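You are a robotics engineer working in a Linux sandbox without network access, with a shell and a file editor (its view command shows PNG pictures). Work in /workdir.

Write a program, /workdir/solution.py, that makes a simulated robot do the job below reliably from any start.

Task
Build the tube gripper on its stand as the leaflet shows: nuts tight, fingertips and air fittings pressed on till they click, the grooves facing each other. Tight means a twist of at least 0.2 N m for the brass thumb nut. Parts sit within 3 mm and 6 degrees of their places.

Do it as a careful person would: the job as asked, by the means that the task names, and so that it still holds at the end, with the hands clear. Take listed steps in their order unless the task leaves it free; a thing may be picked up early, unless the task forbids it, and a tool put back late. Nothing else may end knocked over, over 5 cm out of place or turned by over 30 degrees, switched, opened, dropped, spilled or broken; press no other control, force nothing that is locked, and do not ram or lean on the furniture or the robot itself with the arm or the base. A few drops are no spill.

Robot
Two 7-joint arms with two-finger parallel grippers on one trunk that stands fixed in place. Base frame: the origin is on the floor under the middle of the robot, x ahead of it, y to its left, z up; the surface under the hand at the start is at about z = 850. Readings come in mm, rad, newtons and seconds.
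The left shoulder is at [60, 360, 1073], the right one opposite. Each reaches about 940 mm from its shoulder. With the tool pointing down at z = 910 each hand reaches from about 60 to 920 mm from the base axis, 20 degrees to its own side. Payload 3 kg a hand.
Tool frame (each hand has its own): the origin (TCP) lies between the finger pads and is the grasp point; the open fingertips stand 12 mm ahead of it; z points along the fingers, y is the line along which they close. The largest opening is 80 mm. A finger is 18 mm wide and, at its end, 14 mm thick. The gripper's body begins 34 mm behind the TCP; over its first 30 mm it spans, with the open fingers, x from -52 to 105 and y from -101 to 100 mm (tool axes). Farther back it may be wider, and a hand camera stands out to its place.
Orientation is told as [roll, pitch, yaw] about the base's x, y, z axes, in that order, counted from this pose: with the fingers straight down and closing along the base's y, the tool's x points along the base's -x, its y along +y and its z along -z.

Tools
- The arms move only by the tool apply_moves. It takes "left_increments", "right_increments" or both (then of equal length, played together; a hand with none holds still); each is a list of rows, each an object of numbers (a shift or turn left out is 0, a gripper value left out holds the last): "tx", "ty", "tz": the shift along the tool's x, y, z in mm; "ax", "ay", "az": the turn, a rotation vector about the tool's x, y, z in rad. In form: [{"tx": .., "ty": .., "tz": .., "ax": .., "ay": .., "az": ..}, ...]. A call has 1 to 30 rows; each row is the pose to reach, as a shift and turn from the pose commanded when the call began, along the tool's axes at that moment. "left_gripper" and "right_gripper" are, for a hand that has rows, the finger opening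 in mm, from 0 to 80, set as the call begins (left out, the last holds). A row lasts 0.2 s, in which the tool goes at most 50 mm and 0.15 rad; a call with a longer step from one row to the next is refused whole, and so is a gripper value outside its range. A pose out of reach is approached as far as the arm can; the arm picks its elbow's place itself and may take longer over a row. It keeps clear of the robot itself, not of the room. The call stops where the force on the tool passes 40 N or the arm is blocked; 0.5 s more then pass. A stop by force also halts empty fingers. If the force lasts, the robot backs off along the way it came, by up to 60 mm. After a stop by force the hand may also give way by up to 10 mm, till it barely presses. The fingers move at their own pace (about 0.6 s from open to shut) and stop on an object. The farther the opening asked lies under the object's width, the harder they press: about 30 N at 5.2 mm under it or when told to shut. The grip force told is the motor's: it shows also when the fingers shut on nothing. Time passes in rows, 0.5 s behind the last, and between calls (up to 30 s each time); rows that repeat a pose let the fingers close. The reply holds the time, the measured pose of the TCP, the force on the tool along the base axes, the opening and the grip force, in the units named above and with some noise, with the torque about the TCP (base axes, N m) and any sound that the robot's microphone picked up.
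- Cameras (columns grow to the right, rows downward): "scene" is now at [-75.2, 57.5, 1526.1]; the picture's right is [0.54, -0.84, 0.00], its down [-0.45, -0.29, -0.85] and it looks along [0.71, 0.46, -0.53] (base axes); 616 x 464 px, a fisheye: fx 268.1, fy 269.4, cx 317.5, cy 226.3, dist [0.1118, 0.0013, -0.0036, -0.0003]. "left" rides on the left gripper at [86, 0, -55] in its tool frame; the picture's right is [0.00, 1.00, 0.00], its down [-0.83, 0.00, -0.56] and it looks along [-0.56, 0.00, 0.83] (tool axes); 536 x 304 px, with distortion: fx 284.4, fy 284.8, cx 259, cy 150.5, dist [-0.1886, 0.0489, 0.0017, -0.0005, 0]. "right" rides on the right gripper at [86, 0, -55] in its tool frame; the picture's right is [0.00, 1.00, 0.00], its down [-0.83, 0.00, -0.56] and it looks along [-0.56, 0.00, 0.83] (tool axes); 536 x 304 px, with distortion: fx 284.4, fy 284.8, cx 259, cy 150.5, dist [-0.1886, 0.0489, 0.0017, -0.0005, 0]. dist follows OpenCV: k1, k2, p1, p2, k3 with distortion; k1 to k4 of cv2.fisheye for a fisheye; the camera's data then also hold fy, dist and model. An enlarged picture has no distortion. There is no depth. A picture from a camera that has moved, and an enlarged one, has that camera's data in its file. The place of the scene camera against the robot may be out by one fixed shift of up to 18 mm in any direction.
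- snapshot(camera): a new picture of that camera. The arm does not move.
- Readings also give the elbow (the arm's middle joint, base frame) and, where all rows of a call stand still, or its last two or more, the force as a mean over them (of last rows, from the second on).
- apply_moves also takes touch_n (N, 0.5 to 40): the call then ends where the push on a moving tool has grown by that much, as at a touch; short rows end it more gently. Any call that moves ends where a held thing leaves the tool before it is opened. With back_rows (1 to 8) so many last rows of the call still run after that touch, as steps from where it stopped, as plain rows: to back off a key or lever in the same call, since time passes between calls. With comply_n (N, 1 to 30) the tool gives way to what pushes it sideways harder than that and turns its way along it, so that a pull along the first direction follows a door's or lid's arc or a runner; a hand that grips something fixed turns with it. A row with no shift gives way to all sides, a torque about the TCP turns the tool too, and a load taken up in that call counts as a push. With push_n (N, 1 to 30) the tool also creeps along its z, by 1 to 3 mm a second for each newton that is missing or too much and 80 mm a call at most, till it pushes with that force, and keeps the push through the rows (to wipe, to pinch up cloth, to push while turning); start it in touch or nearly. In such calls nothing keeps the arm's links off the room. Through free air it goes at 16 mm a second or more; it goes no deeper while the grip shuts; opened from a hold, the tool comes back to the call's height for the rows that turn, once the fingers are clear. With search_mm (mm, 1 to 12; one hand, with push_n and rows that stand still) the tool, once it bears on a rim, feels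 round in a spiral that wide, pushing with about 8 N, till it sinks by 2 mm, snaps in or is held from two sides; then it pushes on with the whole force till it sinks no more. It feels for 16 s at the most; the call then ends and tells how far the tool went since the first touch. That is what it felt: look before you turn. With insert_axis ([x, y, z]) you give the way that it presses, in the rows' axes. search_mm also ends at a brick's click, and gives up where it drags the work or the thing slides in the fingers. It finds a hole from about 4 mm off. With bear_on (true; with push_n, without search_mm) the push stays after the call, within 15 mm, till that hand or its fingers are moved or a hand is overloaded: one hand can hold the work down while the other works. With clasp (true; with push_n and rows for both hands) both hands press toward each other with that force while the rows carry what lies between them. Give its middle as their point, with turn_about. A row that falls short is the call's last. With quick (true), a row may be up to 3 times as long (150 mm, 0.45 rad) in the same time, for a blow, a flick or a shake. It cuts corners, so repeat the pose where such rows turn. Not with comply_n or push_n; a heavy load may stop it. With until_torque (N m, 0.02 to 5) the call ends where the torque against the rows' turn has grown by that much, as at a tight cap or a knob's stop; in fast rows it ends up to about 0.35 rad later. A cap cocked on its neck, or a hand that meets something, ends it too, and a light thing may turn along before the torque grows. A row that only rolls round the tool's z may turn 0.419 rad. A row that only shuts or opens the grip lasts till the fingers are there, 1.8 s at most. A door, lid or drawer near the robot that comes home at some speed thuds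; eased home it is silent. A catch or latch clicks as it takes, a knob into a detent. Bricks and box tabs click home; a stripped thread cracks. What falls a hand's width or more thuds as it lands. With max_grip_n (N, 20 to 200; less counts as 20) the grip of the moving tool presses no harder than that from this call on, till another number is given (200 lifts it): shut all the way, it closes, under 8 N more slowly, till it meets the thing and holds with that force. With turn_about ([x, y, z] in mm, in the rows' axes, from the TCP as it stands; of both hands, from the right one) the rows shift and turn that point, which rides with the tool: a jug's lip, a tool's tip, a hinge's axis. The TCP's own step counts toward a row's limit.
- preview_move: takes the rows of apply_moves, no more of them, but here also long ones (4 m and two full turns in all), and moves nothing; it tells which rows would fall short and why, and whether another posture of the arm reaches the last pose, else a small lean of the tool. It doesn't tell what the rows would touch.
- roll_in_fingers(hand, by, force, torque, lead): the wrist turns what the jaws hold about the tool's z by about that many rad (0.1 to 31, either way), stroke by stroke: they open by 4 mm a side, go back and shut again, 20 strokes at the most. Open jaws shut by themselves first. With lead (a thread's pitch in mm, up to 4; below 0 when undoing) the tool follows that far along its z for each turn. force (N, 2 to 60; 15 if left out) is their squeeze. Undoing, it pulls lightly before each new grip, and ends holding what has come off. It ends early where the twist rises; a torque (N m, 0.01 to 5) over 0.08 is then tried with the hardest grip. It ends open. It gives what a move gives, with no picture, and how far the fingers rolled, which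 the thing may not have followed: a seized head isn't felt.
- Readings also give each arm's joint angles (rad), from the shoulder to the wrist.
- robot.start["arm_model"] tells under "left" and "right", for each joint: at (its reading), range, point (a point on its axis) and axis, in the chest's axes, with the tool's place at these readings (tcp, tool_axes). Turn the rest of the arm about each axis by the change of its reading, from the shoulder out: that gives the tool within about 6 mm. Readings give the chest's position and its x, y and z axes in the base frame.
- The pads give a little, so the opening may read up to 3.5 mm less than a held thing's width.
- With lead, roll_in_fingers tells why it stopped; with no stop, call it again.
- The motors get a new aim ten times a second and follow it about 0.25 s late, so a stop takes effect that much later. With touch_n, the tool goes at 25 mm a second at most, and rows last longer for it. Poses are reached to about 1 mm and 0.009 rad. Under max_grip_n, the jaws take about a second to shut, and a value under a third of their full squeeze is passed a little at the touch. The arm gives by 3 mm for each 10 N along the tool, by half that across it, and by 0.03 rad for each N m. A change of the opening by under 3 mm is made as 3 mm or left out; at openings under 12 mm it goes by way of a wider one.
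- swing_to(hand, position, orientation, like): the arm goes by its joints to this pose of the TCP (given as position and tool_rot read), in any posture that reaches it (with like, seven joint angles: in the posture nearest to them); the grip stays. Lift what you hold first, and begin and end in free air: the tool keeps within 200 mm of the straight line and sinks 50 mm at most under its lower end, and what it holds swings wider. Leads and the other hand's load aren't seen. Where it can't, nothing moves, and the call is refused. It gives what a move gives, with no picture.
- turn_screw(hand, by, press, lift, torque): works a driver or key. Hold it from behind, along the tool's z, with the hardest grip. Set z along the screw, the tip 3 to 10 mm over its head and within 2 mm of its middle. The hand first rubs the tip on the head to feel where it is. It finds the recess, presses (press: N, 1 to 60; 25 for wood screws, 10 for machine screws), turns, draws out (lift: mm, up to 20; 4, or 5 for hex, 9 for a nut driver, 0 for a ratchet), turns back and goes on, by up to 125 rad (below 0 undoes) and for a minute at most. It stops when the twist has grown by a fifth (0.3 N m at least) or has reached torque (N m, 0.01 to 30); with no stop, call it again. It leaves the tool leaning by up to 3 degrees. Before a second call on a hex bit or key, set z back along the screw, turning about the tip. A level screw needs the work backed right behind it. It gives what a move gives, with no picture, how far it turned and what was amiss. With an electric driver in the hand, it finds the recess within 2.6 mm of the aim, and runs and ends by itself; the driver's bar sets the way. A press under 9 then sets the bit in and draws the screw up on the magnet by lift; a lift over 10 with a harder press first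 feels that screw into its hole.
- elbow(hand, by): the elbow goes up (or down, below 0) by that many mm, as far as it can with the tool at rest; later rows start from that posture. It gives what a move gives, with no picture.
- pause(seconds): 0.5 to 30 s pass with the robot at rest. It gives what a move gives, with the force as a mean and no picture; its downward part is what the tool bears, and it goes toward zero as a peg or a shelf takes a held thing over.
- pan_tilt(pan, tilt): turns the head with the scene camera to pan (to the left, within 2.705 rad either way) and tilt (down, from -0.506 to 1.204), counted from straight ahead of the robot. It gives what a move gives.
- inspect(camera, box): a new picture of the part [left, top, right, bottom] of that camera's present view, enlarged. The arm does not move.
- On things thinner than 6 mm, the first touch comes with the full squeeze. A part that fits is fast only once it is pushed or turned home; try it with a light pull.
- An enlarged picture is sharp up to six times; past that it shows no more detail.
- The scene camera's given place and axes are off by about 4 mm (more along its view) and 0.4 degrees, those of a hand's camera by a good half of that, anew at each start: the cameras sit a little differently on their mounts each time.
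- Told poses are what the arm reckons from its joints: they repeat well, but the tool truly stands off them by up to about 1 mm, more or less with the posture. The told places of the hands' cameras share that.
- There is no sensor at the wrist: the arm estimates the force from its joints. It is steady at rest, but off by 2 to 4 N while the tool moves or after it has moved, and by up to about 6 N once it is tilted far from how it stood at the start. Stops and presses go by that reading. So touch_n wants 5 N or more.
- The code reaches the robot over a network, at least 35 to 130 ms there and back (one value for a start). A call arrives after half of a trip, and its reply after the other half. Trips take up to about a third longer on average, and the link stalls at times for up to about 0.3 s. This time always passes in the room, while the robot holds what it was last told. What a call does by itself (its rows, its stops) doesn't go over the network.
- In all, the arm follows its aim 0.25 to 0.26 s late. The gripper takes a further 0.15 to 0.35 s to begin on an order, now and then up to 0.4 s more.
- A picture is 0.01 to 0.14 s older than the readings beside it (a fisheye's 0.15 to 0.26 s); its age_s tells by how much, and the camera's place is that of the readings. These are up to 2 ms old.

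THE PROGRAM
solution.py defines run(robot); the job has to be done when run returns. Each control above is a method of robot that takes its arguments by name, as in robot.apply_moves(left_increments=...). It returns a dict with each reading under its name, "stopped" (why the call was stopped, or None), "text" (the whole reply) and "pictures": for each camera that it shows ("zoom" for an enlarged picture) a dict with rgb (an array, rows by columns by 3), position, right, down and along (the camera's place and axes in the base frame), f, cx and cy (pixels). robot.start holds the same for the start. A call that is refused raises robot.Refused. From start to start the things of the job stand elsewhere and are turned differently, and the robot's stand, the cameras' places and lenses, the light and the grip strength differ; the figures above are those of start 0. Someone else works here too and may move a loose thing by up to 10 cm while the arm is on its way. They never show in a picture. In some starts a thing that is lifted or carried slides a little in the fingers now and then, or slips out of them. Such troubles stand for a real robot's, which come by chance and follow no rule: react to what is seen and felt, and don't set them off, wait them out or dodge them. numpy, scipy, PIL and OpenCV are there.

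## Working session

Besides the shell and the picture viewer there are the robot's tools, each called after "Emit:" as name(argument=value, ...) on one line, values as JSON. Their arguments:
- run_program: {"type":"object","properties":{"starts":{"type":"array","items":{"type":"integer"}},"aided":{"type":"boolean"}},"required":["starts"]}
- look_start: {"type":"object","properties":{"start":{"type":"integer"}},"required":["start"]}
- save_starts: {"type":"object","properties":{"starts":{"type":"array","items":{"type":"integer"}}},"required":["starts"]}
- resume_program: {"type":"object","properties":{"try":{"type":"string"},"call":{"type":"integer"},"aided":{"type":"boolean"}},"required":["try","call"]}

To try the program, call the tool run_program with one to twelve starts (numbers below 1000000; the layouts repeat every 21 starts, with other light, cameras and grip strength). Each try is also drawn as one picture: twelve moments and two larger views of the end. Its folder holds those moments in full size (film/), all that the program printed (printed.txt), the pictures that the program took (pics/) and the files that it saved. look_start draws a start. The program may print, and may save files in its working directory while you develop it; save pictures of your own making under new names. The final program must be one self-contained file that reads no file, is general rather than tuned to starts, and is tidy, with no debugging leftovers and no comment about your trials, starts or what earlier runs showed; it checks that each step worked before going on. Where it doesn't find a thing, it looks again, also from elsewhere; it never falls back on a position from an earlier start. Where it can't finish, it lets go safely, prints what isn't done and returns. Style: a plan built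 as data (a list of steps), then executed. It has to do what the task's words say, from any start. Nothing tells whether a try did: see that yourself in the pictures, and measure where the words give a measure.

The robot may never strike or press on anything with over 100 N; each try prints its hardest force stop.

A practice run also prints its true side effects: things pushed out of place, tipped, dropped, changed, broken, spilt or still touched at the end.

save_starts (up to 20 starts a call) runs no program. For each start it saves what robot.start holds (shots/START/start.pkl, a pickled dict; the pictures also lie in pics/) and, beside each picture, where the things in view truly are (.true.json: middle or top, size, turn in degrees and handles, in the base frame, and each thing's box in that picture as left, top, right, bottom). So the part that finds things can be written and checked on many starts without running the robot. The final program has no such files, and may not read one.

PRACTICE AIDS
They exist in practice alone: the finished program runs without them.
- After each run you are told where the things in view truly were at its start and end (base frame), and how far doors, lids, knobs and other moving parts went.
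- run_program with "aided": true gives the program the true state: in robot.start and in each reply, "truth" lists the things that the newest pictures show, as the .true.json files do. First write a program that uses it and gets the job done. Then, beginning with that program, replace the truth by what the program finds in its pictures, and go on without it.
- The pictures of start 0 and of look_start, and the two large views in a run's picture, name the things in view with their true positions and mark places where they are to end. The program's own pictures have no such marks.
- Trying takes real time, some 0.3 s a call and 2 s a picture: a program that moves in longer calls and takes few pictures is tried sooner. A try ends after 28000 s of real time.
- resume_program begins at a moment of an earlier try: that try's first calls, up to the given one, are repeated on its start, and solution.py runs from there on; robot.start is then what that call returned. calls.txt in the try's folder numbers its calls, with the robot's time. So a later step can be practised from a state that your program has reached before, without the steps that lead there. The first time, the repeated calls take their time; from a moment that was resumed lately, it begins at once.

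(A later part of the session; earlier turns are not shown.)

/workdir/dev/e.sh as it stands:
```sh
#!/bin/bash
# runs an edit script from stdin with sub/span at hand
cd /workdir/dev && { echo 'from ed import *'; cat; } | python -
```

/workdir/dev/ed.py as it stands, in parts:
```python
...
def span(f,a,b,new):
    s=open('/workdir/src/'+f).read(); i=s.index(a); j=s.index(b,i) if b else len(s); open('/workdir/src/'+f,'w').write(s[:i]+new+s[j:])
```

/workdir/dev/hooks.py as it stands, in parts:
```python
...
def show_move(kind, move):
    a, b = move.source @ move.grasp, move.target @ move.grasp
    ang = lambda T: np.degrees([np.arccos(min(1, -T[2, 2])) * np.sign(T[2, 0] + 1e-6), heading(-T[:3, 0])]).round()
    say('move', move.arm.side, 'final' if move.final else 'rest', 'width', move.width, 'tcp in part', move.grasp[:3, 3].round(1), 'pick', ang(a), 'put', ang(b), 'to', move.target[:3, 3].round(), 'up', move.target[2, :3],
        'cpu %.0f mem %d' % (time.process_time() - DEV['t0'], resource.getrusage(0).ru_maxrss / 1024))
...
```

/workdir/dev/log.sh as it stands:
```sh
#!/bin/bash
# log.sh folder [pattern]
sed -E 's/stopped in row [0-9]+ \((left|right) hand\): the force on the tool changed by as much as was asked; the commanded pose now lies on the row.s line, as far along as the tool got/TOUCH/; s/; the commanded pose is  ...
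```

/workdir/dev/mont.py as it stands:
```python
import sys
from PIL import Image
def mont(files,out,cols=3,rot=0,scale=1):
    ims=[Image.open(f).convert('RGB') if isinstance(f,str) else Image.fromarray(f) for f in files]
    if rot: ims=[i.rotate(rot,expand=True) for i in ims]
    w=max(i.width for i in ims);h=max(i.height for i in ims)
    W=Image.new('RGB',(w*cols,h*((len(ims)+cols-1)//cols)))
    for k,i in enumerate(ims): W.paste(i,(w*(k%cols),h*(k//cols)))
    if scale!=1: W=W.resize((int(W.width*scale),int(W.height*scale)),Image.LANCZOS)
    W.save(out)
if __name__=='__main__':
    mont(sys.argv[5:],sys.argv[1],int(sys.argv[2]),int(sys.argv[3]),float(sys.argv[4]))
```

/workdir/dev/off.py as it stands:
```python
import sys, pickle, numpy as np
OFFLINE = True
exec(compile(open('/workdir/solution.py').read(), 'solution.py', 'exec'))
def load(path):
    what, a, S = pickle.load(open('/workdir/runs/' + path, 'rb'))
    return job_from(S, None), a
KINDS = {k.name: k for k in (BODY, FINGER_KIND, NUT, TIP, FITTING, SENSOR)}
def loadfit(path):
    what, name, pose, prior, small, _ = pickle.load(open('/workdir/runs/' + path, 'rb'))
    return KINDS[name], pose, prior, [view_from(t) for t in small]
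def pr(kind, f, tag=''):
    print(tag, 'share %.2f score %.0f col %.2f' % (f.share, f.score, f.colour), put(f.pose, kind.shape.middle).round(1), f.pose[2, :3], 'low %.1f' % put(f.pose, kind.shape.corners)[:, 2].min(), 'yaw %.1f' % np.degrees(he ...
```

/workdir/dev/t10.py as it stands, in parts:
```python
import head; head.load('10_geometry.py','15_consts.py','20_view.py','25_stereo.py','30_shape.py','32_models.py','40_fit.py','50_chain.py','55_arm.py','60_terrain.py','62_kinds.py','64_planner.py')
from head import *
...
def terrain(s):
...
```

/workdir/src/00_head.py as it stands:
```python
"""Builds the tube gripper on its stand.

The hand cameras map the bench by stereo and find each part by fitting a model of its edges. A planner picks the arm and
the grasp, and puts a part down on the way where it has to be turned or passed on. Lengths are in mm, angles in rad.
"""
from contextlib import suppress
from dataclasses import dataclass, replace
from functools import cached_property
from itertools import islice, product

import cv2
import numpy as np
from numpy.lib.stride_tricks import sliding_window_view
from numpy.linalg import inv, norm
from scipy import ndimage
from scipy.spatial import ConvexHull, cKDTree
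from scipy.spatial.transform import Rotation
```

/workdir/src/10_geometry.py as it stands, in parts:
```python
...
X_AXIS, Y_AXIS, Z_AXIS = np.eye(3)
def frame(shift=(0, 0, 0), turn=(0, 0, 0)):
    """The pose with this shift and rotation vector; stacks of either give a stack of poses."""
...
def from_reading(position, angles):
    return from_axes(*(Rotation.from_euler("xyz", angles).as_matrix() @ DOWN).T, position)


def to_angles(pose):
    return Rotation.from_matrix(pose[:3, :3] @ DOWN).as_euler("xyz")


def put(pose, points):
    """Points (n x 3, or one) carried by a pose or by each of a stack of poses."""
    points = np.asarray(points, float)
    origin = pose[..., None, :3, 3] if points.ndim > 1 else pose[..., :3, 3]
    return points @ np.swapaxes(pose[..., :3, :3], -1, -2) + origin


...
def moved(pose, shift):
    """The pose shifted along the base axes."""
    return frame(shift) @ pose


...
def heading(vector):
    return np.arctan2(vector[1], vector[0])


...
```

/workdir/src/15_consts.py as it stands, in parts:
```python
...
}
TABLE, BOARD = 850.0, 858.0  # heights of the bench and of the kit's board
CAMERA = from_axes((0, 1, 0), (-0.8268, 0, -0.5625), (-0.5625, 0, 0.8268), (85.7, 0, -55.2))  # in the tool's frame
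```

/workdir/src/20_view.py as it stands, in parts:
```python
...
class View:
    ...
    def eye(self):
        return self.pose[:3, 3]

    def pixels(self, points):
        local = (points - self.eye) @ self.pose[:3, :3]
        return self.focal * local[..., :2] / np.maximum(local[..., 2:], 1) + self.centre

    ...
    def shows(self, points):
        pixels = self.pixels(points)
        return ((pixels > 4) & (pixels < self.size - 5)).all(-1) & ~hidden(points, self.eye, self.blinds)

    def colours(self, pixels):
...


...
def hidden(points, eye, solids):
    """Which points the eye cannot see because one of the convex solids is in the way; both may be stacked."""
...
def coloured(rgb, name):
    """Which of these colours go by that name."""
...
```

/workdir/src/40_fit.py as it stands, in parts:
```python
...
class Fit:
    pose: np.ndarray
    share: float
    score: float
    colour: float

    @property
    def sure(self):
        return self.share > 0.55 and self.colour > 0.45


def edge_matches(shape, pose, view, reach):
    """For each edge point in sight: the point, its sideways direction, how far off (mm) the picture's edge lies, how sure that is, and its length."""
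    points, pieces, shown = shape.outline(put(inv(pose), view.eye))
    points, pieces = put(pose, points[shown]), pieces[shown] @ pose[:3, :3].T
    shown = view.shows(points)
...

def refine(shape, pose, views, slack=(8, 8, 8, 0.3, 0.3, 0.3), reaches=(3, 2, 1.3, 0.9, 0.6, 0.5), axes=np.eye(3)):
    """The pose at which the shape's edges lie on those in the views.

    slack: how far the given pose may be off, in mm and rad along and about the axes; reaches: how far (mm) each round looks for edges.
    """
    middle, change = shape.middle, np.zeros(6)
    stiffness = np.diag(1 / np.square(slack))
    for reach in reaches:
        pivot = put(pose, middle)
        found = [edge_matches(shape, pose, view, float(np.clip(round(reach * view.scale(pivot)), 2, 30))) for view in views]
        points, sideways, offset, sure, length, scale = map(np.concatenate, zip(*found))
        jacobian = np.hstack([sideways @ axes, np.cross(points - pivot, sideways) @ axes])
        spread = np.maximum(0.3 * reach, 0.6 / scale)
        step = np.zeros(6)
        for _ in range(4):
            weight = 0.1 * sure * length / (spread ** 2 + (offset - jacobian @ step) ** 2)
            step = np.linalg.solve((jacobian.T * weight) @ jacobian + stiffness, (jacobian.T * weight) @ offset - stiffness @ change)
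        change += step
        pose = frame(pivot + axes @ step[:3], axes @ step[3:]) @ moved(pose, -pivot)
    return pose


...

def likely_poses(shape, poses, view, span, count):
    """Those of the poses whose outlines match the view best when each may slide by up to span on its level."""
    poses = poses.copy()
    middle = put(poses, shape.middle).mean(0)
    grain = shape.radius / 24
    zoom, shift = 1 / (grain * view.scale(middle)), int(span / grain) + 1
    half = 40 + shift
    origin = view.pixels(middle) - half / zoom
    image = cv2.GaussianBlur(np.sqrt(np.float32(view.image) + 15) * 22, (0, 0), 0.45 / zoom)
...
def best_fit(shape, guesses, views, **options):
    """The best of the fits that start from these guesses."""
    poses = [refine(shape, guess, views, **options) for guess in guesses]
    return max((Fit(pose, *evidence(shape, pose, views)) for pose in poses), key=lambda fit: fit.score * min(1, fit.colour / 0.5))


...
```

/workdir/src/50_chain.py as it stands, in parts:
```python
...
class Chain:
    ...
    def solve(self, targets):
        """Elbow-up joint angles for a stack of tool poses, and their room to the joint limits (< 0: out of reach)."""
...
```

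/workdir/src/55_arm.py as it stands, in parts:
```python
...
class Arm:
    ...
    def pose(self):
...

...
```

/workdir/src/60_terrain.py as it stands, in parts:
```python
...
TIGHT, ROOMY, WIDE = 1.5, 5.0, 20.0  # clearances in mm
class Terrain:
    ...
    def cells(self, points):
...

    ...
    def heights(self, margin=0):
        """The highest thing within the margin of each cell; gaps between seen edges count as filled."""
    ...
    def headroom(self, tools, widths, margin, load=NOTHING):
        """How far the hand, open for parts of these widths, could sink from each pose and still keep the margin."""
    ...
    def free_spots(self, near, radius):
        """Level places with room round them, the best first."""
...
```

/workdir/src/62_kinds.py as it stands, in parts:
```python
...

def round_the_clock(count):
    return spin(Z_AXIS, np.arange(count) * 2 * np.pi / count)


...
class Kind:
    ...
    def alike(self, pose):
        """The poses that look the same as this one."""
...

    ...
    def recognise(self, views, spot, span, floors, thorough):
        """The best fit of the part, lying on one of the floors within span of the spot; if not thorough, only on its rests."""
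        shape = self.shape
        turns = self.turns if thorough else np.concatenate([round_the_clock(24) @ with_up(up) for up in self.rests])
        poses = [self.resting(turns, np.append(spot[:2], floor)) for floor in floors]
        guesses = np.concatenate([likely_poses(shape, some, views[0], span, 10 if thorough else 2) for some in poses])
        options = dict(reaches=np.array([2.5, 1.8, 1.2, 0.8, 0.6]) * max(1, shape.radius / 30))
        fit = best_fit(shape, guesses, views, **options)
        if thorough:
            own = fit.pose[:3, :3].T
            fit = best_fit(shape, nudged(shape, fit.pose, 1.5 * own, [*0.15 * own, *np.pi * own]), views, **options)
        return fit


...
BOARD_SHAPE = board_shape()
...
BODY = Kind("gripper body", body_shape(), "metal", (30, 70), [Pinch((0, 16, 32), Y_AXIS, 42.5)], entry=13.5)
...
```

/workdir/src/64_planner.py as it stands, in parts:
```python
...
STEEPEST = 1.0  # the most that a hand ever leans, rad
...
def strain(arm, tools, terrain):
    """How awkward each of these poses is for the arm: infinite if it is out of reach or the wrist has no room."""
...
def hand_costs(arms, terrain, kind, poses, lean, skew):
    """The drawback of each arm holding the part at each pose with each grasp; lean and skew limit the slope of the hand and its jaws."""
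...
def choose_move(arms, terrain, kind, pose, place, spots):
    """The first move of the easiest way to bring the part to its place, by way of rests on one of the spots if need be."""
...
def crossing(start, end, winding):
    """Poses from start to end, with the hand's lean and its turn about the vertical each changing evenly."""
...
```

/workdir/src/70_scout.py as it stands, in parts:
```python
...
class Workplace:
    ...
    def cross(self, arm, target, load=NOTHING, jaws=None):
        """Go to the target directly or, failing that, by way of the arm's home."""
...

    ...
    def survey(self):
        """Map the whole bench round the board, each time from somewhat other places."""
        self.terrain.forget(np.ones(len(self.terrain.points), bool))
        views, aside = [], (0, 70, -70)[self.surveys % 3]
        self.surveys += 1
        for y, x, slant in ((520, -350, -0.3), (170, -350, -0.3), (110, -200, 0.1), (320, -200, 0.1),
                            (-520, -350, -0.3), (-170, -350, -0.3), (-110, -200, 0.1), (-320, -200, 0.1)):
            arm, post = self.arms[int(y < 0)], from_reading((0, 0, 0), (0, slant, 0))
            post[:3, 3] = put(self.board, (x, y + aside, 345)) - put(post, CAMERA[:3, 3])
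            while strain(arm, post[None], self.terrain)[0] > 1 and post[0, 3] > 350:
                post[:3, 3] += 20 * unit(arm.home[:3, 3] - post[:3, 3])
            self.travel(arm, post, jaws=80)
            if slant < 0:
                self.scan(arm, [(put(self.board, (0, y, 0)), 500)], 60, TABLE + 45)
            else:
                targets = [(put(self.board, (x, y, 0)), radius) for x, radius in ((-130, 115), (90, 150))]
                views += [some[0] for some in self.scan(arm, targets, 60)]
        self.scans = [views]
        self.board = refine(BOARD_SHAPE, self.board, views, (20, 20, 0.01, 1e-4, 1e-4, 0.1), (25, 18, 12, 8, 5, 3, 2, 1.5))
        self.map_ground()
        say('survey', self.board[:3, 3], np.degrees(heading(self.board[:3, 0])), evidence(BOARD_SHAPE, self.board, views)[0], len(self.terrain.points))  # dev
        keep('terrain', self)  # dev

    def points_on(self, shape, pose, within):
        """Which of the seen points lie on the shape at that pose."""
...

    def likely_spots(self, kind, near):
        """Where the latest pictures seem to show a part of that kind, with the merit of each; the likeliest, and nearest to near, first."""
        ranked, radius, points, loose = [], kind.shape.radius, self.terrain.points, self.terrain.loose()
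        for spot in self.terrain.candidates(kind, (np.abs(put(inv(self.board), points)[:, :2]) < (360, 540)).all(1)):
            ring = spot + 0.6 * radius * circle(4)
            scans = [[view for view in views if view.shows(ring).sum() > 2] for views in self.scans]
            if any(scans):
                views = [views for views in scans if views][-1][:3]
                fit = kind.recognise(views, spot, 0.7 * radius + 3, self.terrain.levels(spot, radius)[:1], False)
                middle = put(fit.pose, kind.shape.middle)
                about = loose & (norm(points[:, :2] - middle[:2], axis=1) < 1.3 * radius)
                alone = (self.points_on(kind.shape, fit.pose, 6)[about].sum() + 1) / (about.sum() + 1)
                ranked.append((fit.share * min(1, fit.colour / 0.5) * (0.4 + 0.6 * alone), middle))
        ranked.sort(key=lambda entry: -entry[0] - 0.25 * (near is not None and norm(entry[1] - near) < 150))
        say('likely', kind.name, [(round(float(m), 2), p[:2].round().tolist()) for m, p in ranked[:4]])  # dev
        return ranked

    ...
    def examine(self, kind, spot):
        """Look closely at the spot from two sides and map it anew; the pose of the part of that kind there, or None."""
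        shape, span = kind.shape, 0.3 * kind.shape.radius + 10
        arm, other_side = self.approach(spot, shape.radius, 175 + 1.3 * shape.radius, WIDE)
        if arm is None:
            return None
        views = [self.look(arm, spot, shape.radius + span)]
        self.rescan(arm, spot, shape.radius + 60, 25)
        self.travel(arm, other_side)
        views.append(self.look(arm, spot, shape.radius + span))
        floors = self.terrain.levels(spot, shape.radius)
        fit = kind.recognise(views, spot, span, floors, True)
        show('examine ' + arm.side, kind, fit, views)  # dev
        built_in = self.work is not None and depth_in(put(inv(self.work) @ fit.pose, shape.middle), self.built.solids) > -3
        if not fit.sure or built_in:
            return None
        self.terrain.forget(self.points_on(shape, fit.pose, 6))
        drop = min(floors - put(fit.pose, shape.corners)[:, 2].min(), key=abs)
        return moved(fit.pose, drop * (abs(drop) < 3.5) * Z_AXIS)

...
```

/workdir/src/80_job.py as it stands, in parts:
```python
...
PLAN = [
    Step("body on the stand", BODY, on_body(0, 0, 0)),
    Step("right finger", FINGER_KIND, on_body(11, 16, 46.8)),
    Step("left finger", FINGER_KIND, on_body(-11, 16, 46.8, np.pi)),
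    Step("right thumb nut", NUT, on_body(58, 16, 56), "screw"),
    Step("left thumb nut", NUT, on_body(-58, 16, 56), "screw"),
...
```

View /tmp/m.png

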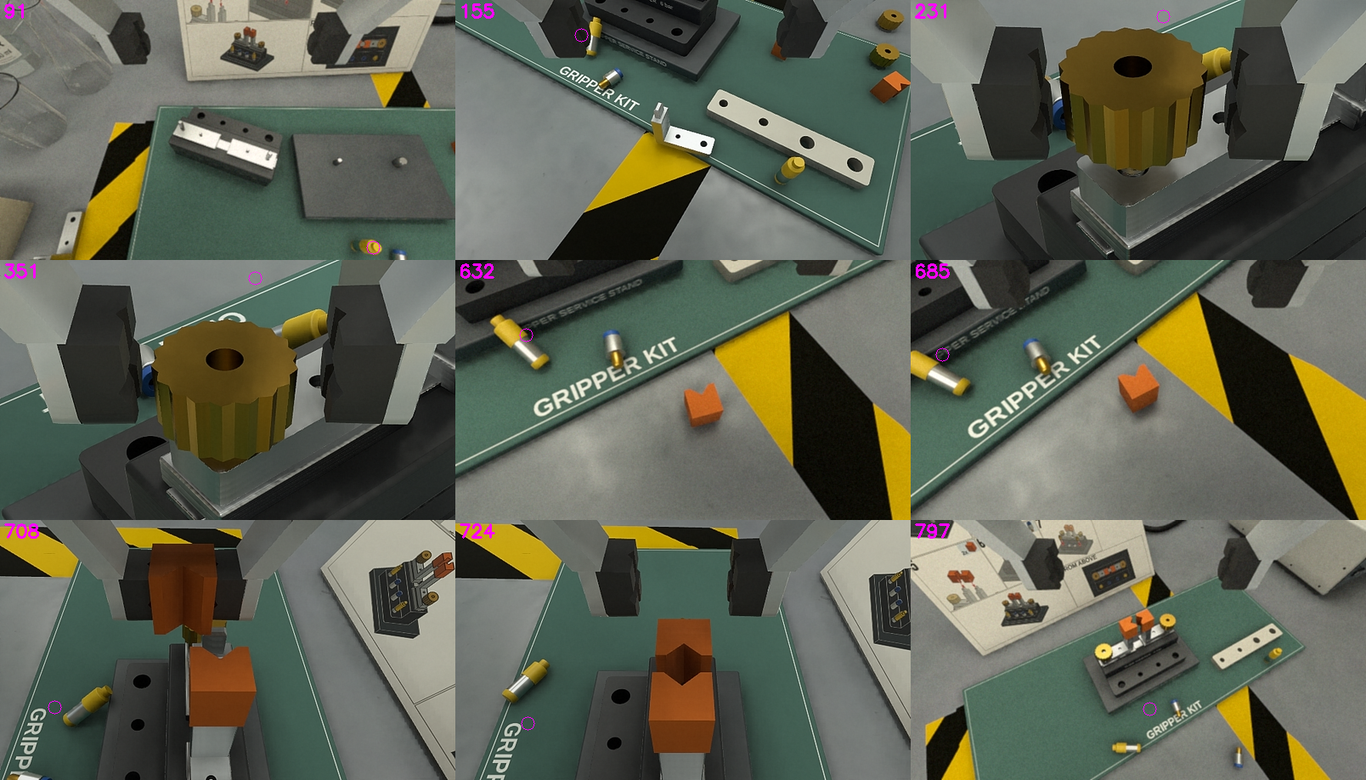

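```bash
cd /workdir; ls runs/021_start{2,5,3,8,1}/state/*nomove* | tr '\n' ' '; W=150 dev/log.sh 021_start3 | sed -n '/===== left air/,$p' | head -16;  python dev/mont.py /tmp/m.png 1 0 1 runs/021_start2/fits/0891_examine.jpg runs/021_start5/fits/0686_examine.jpg runs/021_start3/fits/1597_examine.jpg
```

```text
runs/021_start1/state/1562_nomove.pkl runs/021_start2/state/0891_nomove.pkl runs/021_start2/state/0966_nomove.pkl runs/021_start2/state/1041_nomove.pkl runs/021_start2/state/1117_nomove.pkl runs/021_start2/state/1192_nomove.pkl runs/021_start3/state/1619_nomove.pkl runs/021_start3/state/1696_nomove.pkl runs/021_start3/state/1772_nomove.pkl runs/021_start5/state/0686_nomove.pkl runs/021_start5/state/0765_nomove.pkl runs/021_start5/state/0923_nomove.pkl runs/021_start5/state/0997_nomove.pkl runs/021_start5/state/1074_nomove.pkl runs/021_start8/state/0095_nomove.pkl 1584 2794s ===== left air fitting
1584 2794s likely air fitting [(0.42, [718.0, -189.0]), (0.01, [925.0, 582.0])]
1597 2812s examine right air fitting 0.76 score 41 col 0.73 at [715.9 -187.2 858. ] up [1. -0. -0.02] low 850.8
1597 2812s move right rest width 14 tcp in part [-14. 0. 17.] pick [1. 56.] put [0. -180.] to [485. -40. 857.] up [-1. -0. 0.] cpu 318 mem 320
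1601 2822s pregrasp air fitting 0.87 score 55 col 0.84 at [716. -186.9 857.2] up [-1. -0. -0.02] low 850.0 d [0.07 0.3 -0. ] [0.1 -0.1 0.1] deg
1605 2828s descent None [0.24 0.04 -0.46] gap 0.0 14
1607 2832s ASTRAY (array([717. , -186.8 , 861.76]),)
1619 2845s examine right air fitting 0.81 score 47 col 0.64 at [716.5 -187.3 858.1] up [-1. -0. -0.02] low 850.9
1619 2845s NO MOVE
1619 2845s likely air fitting [(0.01, [925.0, 582.0])]
1654 2894s swung left [-0.19 -0.58 -0.08 2.3 -0.04 1.42 -0.25]
1685 2923s survey [676.41 138.88 858. ] -0.33 0.73 102812
1685 2923s likely air fitting [(0.56, [715.0, -186.0])]
1696 2939s examine right air fitting 0.79 score 45 col 0.73 at [716.3 -187.3 858.4] up [0.99 0.15 -0.02] low 851.3
1696 2939s NO MOVE
1696 2939s likely air fitting []
```

View /tmp/m.png

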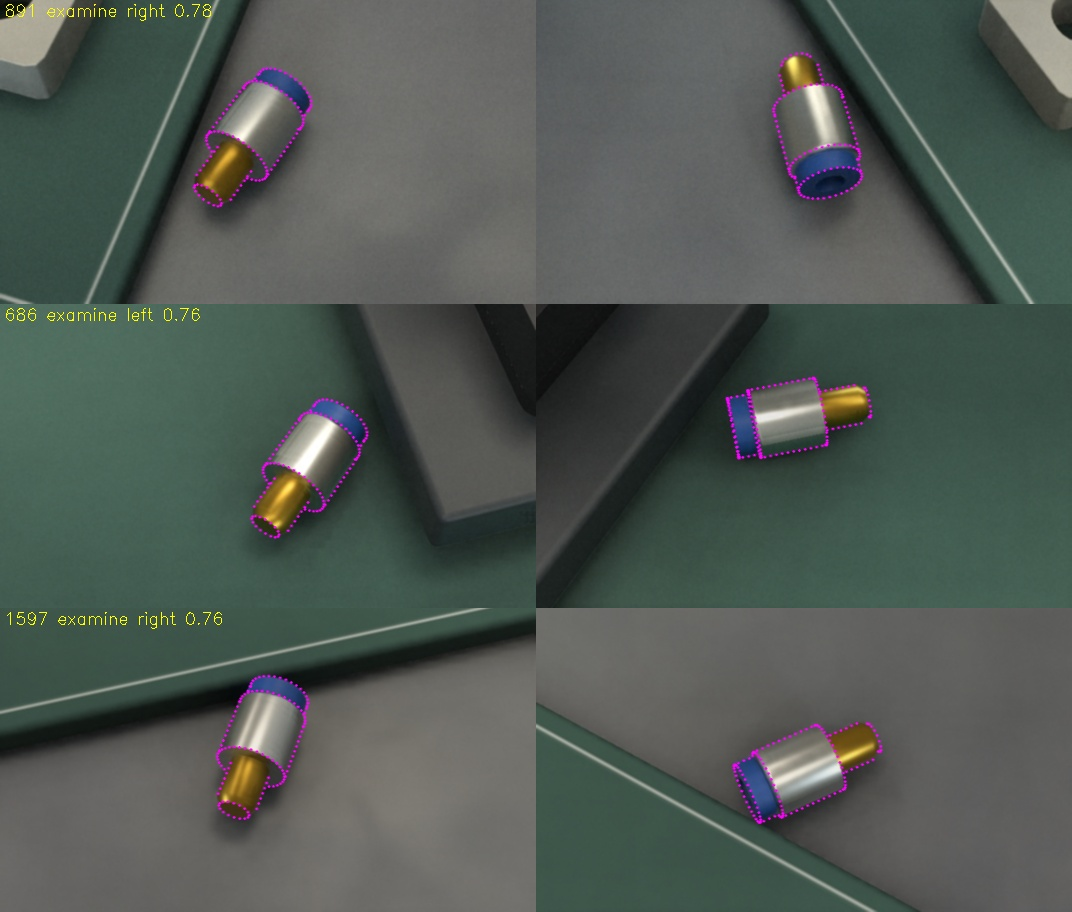

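```bash
cd /workdir; cat >> dev/off.py <<'EOF'
def why(job, step, pose):
    kind = step.kind; G, W, D = kind.grasps; place = job.work @ step.place
    for name, poses, lean, skew in (('take', kind.alike(pose), STEEPEST, .5), ('seat', moved(kind.alike(place), kind.proud * Z_AXIS), kind.lean, .05)):
        c = hand_costs(job.arms, job.terrain, kind, poses, lean, skew)
        for arm, ca in zip(job.arms, c):
            i, j = np.nonzero(np.isfinite(ca)); T = poses[i] @ G[j]
            ang = sorted({(int(round(np.degrees(heading(-t[:3, 0])) / 15) * 15), int(round(np.degrees(np.arccos(min(1, -t[2, 2])) * np.sign(t[2, 0] + 1e-6)) / 5) * 5)) for t in T})
            by = {}
            for h, s in ang: by.setdefault(h, []).append(s)
            print(name, arm.side, len(i), 'min %.1f' % ca.min(), {h: (s[0], s[-1]) for h, s in by.items()} if len(by) < 12 else 'many')
def plan(job, step, pose):
    spots = job.terrain.free_spots(put(job.board, (-205, 0, 0)) * (1, 0, 1), step.kind.shape.radius)
    m = choose_move(job.arms, job.terrain, step.kind, pose, job.work @ step.place, islice(spots, 3))
    print('none') if m is None else show_move(step.kind, m)
    return m
EOF
cat > /tmp/t5.py <<'EOF'
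exec(open('/workdir/dev/off.py').read())
for f in ('021_start4/state/0910','021_start8/state/0095','021_start1/state/1562'):
    job,(i,pose)=load(f+'_nomove.pkl'); print(f,PLAN[i].name,pose[:3,3],job.work[:3,3]); why(job,PLAN[i],pose)
    H=job.terrain.heights(); c=job.terrain.cells(job.work[:3,3]); 
    im=cv2.applyColorMap(np.clip((H[c[0]-220:c[0]+150,c[1]-220:c[1]+290]-850)*2.2,0,255).astype(np.uint8),cv2.COLORMAP_TURBO)[::-1,::-1]
    cv2.imwrite('/tmp/h%s.png'%f[9],im)
EOF
python /tmp/t5.py; python dev/mont.py /tmp/m.png 3 0 1 /tmp/h4.png /tmp/h8.png /tmp/h1.png
```

```text
021_start4/state/0910 right air fitting [400.04  -8.13 857.51] [604.19  52.77 858.  ]
take left 1305 min 0.0 {-135: (-25, 50), -45: (-15, 45), 45: (-5, 50), 135: (-25, 15)}
take right 1280 min 0.1 {-135: (-25, 15), -45: (-15, 45), 45: (-15, 50), 135: (-25, 50)}
seat left 8 min 1.5 {0: (-35, -25), 180: (30, 50)}
seat right 9 min 1.3 {0: (-40, -25), 180: (30, 50)}
021_start8/state/0095 body on the stand [698.82 484.93 858.89] [616.21 206.09 858.  ]
take left 0 min inf {}
take right 0 min inf {}
seat left 14 min 0.1 {-90: (0, 0), 90: (0, 0)}
seat right 0 min inf {}
021_start1/state/1562 left air fitting [ 447.91 -106.55  857.76] [663.85 109.48 858.  ]
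take left 1094 min 0.1 {-90: (-30, 45), 0: (-30, 35), 90: (-15, 50), 180: (-5, 50)}
take right 919 min 0.3 {-90: (20, 45), 0: (-25, 35), 90: (-20, 50), 180: (-5, 50)}
seat left 39 min 0.3 {-165: (15, 55), 0: (-35, -20), 15: (-30, -25), 180: (-5, 35)}
seat right 48 min 0.2 {-165: (15, 55), -15: (-40, -35), 0: (-35, -20), 15: (-30, -25), 165: (35, 55), 180: (-5, 35)}
```

View /tmp/m.png

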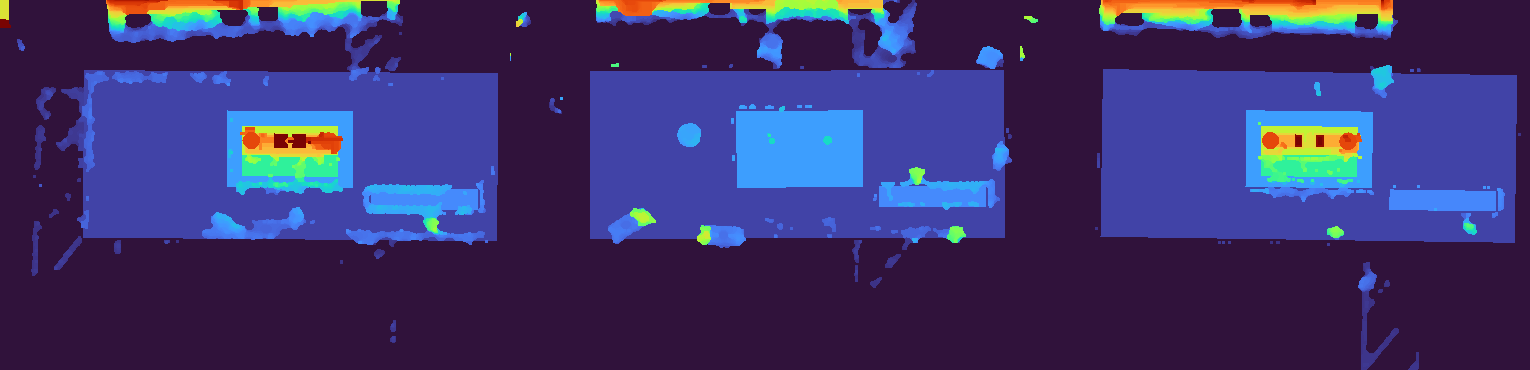

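```bash
cd /workdir; ls runs/021_start1/state | tr '\n' ' '; cat > /tmp/t5.py <<'EOF'
exec(open('/workdir/dev/off.py').read())
job,a=load('021_start1/state/0721_stuck.pkl'); arm=job.arms[1]; T=job.terrain
start=arm.pose; print(start[:3,3], to_angles(start))
end=from_reading((676,96,1010),(0,0,np.radians(179)))
for e in (end,arm.home):
    poses=crossing(start,e,0)
    for m in (WIDE,ROOMY,TIGHT): print(m,(poses[:,2,3]-T.headroom(poses,80,m)).round())
for z in (950,1000,1050,1100,1150): print(z,arm.chain.solve(moved(start,(0,0,z-start[2,3]))[None])[1])
def dump(job,name):
    H=job.terrain.heights(); im=cv2.applyColorMap(np.clip((H[100:560,200:1100]-850)*1.0,0,255).astype(np.uint8),cv2.COLORMAP_TURBO)[::-1,::-1]; cv2.imwrite(name,im)
dump(job,'/tmp/h1.png')
job,(i,pose)=load('021_start8/state/0095_nomove.pkl'); dump(job,'/tmp/h8.png')
G,W,D=BODY.grasps; tools=pose@G; ok=-tools[:,2,2]>0.99
print(job.terrain.headroom(tools[ok],W[ok],TIGHT).round(), strain(job.arms[0],tools[ok],job.terrain))
EOF
python /tmp/t5.py; python dev/mont.py /tmp/m.png 2 0 .8 /tmp/h1.png /tmp/h8.png
```

```text
0084_step.pkl 0142_over.pkl 0147_step.pkl 0201_over.pkl 0205_step.pkl 0232_over.pkl 0245_step.pkl 0280_over.pkl 0417_step.pkl 0486_over.pkl 0621_step.pkl 0721_step.pkl 0721_stuck.pkl 1348_stuck.pkl 1352_step.pkl 1562_nomove.pkl 1870_stuck.pkl 1873_step.pkl 1898_over.pkl 1903_step.pkl 1932_over.pkl [772.71   0.62 906.66] [0.   0.01 0.28]
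20.0 [903. 926. 954. 954. 954. 968. 969. 968. 968. 968. 968. 968. 968. 968. 968. 968. 968. 968. 968. 968. 985. 997. 997. 997. 997.]
5.0 [873. 873. 907. 947. 947. 947. 947. 961. 961. 961. 961. 961. 961. 961. 961. 961. 961. 961. 961. 961. 961. 961. 989. 989. 961.]
1.5 [871. 871. 883. 933. 945. 945. 945. 959. 959. 959. 959. 959. 959. 959. 959. 959. 959. 959. 959. 959. 959. 959. 976. 976. 959.]
20.0 [ 903.  914.  953.  926.  926.  926.  926.  880.  880.  880.  880.  880.  880.  892.  892.  981.  984.  984.  997. 1023. 1026.  987.  984.  971.  971.  959.  872.  872.  872.  872.  872.  872.  872.
  872.]
5.0 [873. 873. 885. 918. 918. 885. 873. 873. 873. 873. 873. 873. 872. 872. 884. 884. 973. 975. 976. 987. 976. 974. 919. 957. 865. 865. 865. 865. 865. 865. 865. 865. 865. 864.]
1.5 [871. 871. 871. 916. 916. 871. 871. 871. 871. 871. 871. 871. 871. 871. 871. 883. 884. 972. 974. 974. 974. 963. 907. 953. 863. 863. 863. 863. 863. 863. 863. 863. 863. 863.]
950 [0.28]
1000 [0.22]
1050 [-1.]
1100 [-1.]
1150 [-1.]
[-18. -19. -21. -21. -19. -18. -14. -15. -17. -17. -15. -14. -11. -12. -14. -14. -12. -11. -15. -16. -17. -18. -16. -15. -15. -16. -18. -17. -16. -15. -11. -12. -13. -14. -12. -10. -10. -12. -14.
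 -13. -12. -11.] [0.2  0.19 0.18 0.14 0.13 0.12 0.2  0.19 0.18 0.14 0.13 0.12 0.2  0.19 0.18 0.14 0.13 0.12 0.2  0.19 0.18 0.14 0.13 0.12 0.2  0.19 0.18 0.14 0.13 0.12 0.2  0.19 0.18 0.14 0.13 0.12 0.2  0.19 0.18
 0.14 0.13 0.12]
```

View /tmp/m.png

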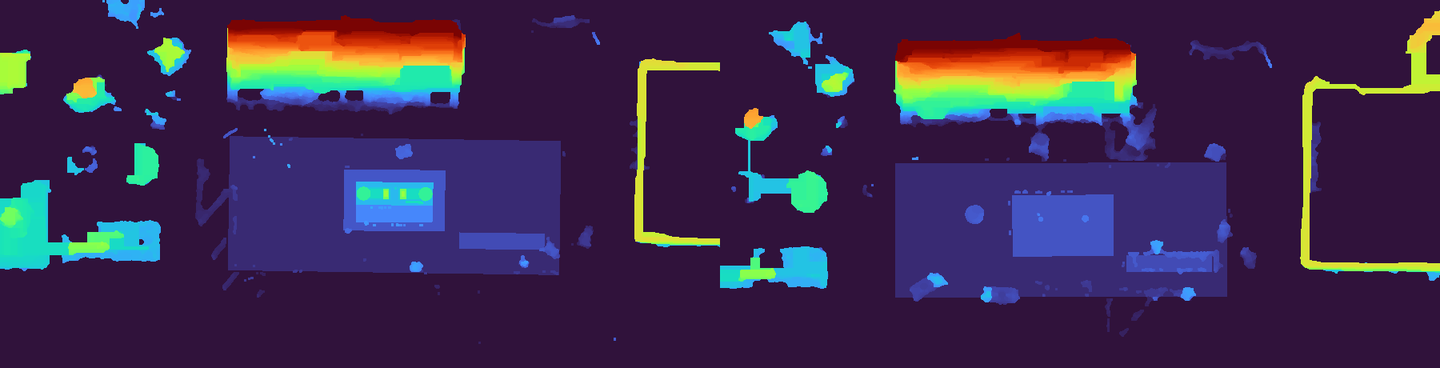

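```bash
cd /workdir; dev/e.sh <<'EOF'
sub('00_head.py', "from scipy.spatial import", "from scipy.linalg import block_diag\nfrom scipy.spatial import")
sub('15_consts.py', "TABLE, BOARD = 850.0, 858.0  # heights of the bench and of the kit's board", "TABLE, BOARD = 851.0, 859.0  # heights of the bench and of the kit's board, as the arms reckon them")
sub('40_fit.py', '''    @property
    def sure(self):
        return self.share > 0.55 and self.colour > 0.45
''', '''    @property
    def hue(self):
        """A factor for the right colours, which highlights may hide in part."""
        return min(1, self.colour / 0.5)

    @property
    def sure(self):
        return self.share * self.hue > 0.55
''')
span('40_fit.py', 'def refine(', 'def likely_poses', '''def refine(shape, pose, views, slack=(8, 8, 8, 0.3, 0.3, 0.3), reaches=(3, 2, 1.3, 0.9, 0.6, 0.5), axes=np.eye(3), play=0.01):
    """The fit in which the shape's edges lie on those in the views.

    slack: how far the given pose may be off, in mm and rad along and about the axes; reaches: how far (mm) each round looks for edges;
    play: how far (mm) each view may be shifted against the others.
    """
    stiffness = np.diag(1 / np.square([*slack, *[play] * 3 * len(views)]))
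    change = np.zeros(len(stiffness))
    shifts = change[6:].reshape(-1, 3)
    for reach in reaches:
        pivot = put(pose, shape.middle)
        found = [edge_matches(shape, own, view, float(np.clip(round(reach * view.scale(pivot)), 2, 30)))
                 for own, view in zip(moved(pose, shifts), views)]
        points, sideways, offset, sure, length, scale = map(np.concatenate, zip(*found))
        jacobian = np.hstack([sideways @ axes, np.cross(points - pivot, sideways) @ axes, block_diag(*(matches[1] for matches in found))])
        spread = np.maximum(0.3 * reach, 0.6 / scale)
        step = np.zeros_like(change)
        for _ in range(4):
            weight = 0.1 * sure * length / (spread ** 2 + (offset - jacobian @ step) ** 2)
            step = np.linalg.solve((jacobian.T * weight) @ jacobian + stiffness, (jacobian.T * weight) @ offset - stiffness @ change)
        change += step
        pose = frame(pivot + axes @ step[:3], axes @ step[3:6]) @ moved(pose, -pivot)
    return Fit(pose, *evidence(shape, moved(pose, shifts), views))


def evidence(shape, poses, views):
    """How well each view bears its pose out: the share of edge found, the found less the missing length (mm), and the share of right colours."""
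    found = [edge_matches(shape, pose, view, 4.0) for pose, view in zip(poses, views)]
    _, _, offset, sure, length, scale = map(np.concatenate, zip(*found))
    support = sure * np.exp(-(offset / (0.25 + 0.8 / scale)) ** 2)
    right = [np.zeros(0)]
    for (pose, view), (name, spots) in product(zip(poses, views), shape.paints):
        spots = put(pose, spots[~hidden(spots, put(inv(pose), view.eye), shape.solids)])
        right.append(coloured(view.colours(view.pixels(spots[view.shows(spots)])), name))
    right = np.concatenate(right)
    return support @ length / max(length.sum(), 1), (support - 0.4) @ length / len(views), (right.sum() + 0.5) / (len(right) + 0.5)


''')
sub('40_fit.py', '''    poses = [refine(shape, guess, views, **options) for guess in guesses]
    return max((Fit(pose, *evidence(shape, pose, views)) for pose in poses), key=lambda fit: fit.score * min(1, fit.colour / 0.5))
''', '''    return max((refine(shape, guess, views, **options) for guess in guesses), key=lambda fit: fit.score * fit.hue)
''')
sub('62_kinds.py', "* max(1, shape.radius / 30))", "* max(1, shape.radius / 30), play=PLAY + shape.radius / 100)")
sub('62_kinds.py', "def round_the_clock", "PLAY = 0.3  # dev\ndef round_the_clock")
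sub('70_scout.py', "(25, 18, 12, 8, 5, 3, 2, 1.5))", "(25, 18, 12, 8, 5, 3, 2, 1.5)).pose")
sub('70_scout.py', "evidence(BOARD_SHAPE, self.board, views)[0], ", "")
sub('70_scout.py', "fit.share * min(1, fit.colour / 0.5) * (0.4", "fit.share * fit.hue * (0.4")
sub('70_scout.py', "self.points_on(shape, fit.pose, 6))\n        drop", "self.points_on(shape, fit.pose, max(6, shape.radius / 7)))\n        drop")
EOF
python build.py; cat > /tmp/t6.py <<'EOF'
exec(open('/workdir/dev/off.py').read())
import glob,random
files=[]
for run in sorted(glob.glob('/workdir/runs/021_*')):
    for l in open(run+'/log.txt'):
        if ' examine ' in l and 'service' not in l:
            n=int(l.split()[0]); sh=float(l.split('share')[1].split()[0])
            if sh<0.64 and sh>0.25: files.append(('%s/fits/%04d_examine.pkl'%(run[14:],n),sh))
part=int(sys.argv[1])
for f,sh in files[part::2][:22]:
    kind,pose,prior,views=loadfit(f); out=[]
    for PLAY in (-kind.shape.radius/100+.01,0.4):
        fit=kind.recognise(views,put(pose,kind.shape.middle),.3*kind.shape.radius+10,[851,859],True)
        out.append('%.2f c%.2f low %.1f up %s'%(fit.share,fit.colour,put(fit.pose,kind.shape.corners)[:,2].min(),fit.pose[2,:3].round(1)))
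    print(f[4:22].replace('/fits',''),kind.name[:7],put(pose,kind.shape.middle).round(),' | '.join(out),flush=True)
EOF
(python /tmp/t6.py 0 > /tmp/o0 & python /tmp/t6.py 1 > /tmp/o1; wait); sort /tmp/o0 /tmp/o1 | tr -s ' '
```

```text
1682 lines
start1/0434_e thumb n [836. -67. 859.] 0.56 c0.85 low 850.9 up [0. 0. 1.] | 0.75 c0.84 low 851.2 up [0. 0. 1.]
start1/1451_e air fit [433. -5. 858.] 0.76 c0.92 low 850.0 up [ 1. -0. -0.] | 0.86 c0.97 low 850.6 up [-1. 0. -0.]
start1/1536_e air fit [418. -41. 857.] 0.61 c0.67 low 850.2 up [ 1. 0. -0.] | 0.83 c0.69 low 850.3 up [ 1. -0. -0.]
start10/0096_ gripper [695. 404. 888.] 0.52 c1.00 low 854.0 up [ 0. -0. 1.] | 0.77 c1.00 low 858.6 up [0. 0. 1.]
start10/0178_ gripper [695. 405. 887.] 0.48 c1.00 low 852.0 up [ 0. -0.1 1. ] | 0.77 c1.00 low 858.6 up [0. 0. 1.]
start10/0253_ gripper [695. 404. 888.] 0.53 c1.00 low 854.1 up [ 0. -0. 1.] | 0.77 c1.00 low 858.6 up [0. 0. 1.]
start10/0272_ gripper [525. 200. 873.] 0.30 c1.00 low 857.2 up [-0. 0. -1.] | 0.31 c1.00 low 837.4 up [-0.1 0. -1. ]
start10/0281_ gripper [524. 198. 883.] 0.29 c1.00 low 839.2 up [-0.1 0.1 -1. ] | 0.32 c1.00 low 844.2 up [ 0. 0.1 -1. ]
start10/0290_ gripper [695. 404. 887.] 0.54 c1.00 low 853.7 up [ 0. -0. 1.] | 0.78 c1.00 low 858.6 up [0. 0. 1.]
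start2/0203_e thumb n [789. -48. 862.] 0.43 c0.38 low 850.1 up [0.7 0. 0.7] | 0.43 c0.36 low 850.1 up [0.7 0. 0.7]
start2/0642_e fingert [ 641. -104. 870.] 0.64 c1.00 low 858.3 up [-0. 0. 1.] | 0.93 c1.00 low 859.0 up [-0. 0. 1.]
start2/0874_e air fit [658. 131. 887.] 0.00 c1.00 low 851.0 up [0.5 0. 0.9] | 0.00 c1.00 low 851.0 up [0.5 0. 0.9]
start2/1207_e air fit [657. 130. 889.] 0.00 c1.00 low 851.0 up [0.3 0. 1. ] | 0.00 c1.00 low 851.0 up [0.3 0. 1. ]
start3/0560_e fingert [ 687. -126. 870.] 0.91 c1.00 low 859.1 up [ 0. -1. 0.] | 0.93 c1.00 low 858.6 up [-0. -1. 0.]
start3/0826_e fingert [440. -11. 854.] 0.34 c0.06 low 844.3 up [-0.3 0.9 0. ] | 0.37 c0.06 low 846.8 up [-0.3 -0.9 0. ]
start3/1435_e air fit [386. 68. 865.] 0.84 c0.86 low 850.3 up [ 1. 0. -0.] | 0.84 c0.86 low 850.3 up [ 1. 0. -0.]
start4/0634_e fingert [433. 10. 862.] 0.86 c1.00 low 850.7 up [-0. 0. 1.] | 0.91 c1.00 low 849.8 up [0. 0. 1.]
start4/1319_e air fit [481. 47. 864.] 0.40 c0.02 low 850.6 up [ 1. -0. -0.3] | 0.41 c0.02 low 850.9 up [ 1. -0.2 -0.3]
start4/2012_e jaw sen [598. 104. 895.] 0.71 c1.00 low 870.1 up [1. 0. 0.1] | 0.76 c1.00 low 866.6 up [1. 0. 0.2]
start4/2088_e jaw sen [595. 103. 904.] 0.00 c1.00 low 851.0 up [1. 0. 0.] | 0.00 c1.00 low 851.0 up [1. 0. 0.]
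start4/2097_e jaw sen [576. -2. 896.] 0.89 c1.00 low 854.2 up [0.2 0.1 1. ] | 0.78 c1.00 low 857.2 up [0.1 0.2 1. ]
start4/2116_e jaw sen [597. 10. 926.] 0.00 c1.00 low 851.0 up [1. 0. 0.] | 0.00 c1.00 low 851.0 up [1. 0. 0.]
start5/0779_e air fit [464. 33. 866.] 0.26 c0.01 low 855.9 up [0.6 0. 0.8] | 0.22 c0.01 low 856.6 up [ 0.6 -0.1 0.8]
start5/1085_e air fit [606. 44. 888.] 0.00 c1.00 low 851.0 up [0. 0. 1.] | 0.00 c1.00 low 851.0 up [0. 0. 1.]
start6/0775_e air fit [643. -12. 889.] 0.00 c1.00 low 851.0 up [0.3 0. 1. ] | 0.00 c1.00 low 851.0 up [0.3 0. 1. ]
start6/0951_e jaw sen [ 595. -368. 858.] 0.69 c0.86 low 851.4 up [ 1. -0. 0.] | 0.77 c0.89 low 851.6 up [-1. -0. 0.]
start6/1220_e jaw sen [661. 14. 901.] 0.75 c1.00 low 857.0 up [ 0.4 -0. -0.9] | 0.88 c1.00 low 855.3 up [ 0.3 -0. -1. ]
start8/0095_e gripper [699. 485. 894.] 0.63 c1.00 low 860.1 up [0. 0. 1.] | 0.73 c1.00 low 857.9 up [-0. 0. 1.]
start8/0173_e gripper [699. 485. 894.] 0.61 c1.00 low 860.2 up [0. 0. 1.] | 0.72 c1.00 low 858.1 up [-0. 0. 1.]
start8/0755_e air fit [402. -0. 859.] 0.64 c0.68 low 851.9 up [ 1. -0.2 -0. ] | 0.86 c0.65 low 851.1 up [ 1. -0. -0.]
```

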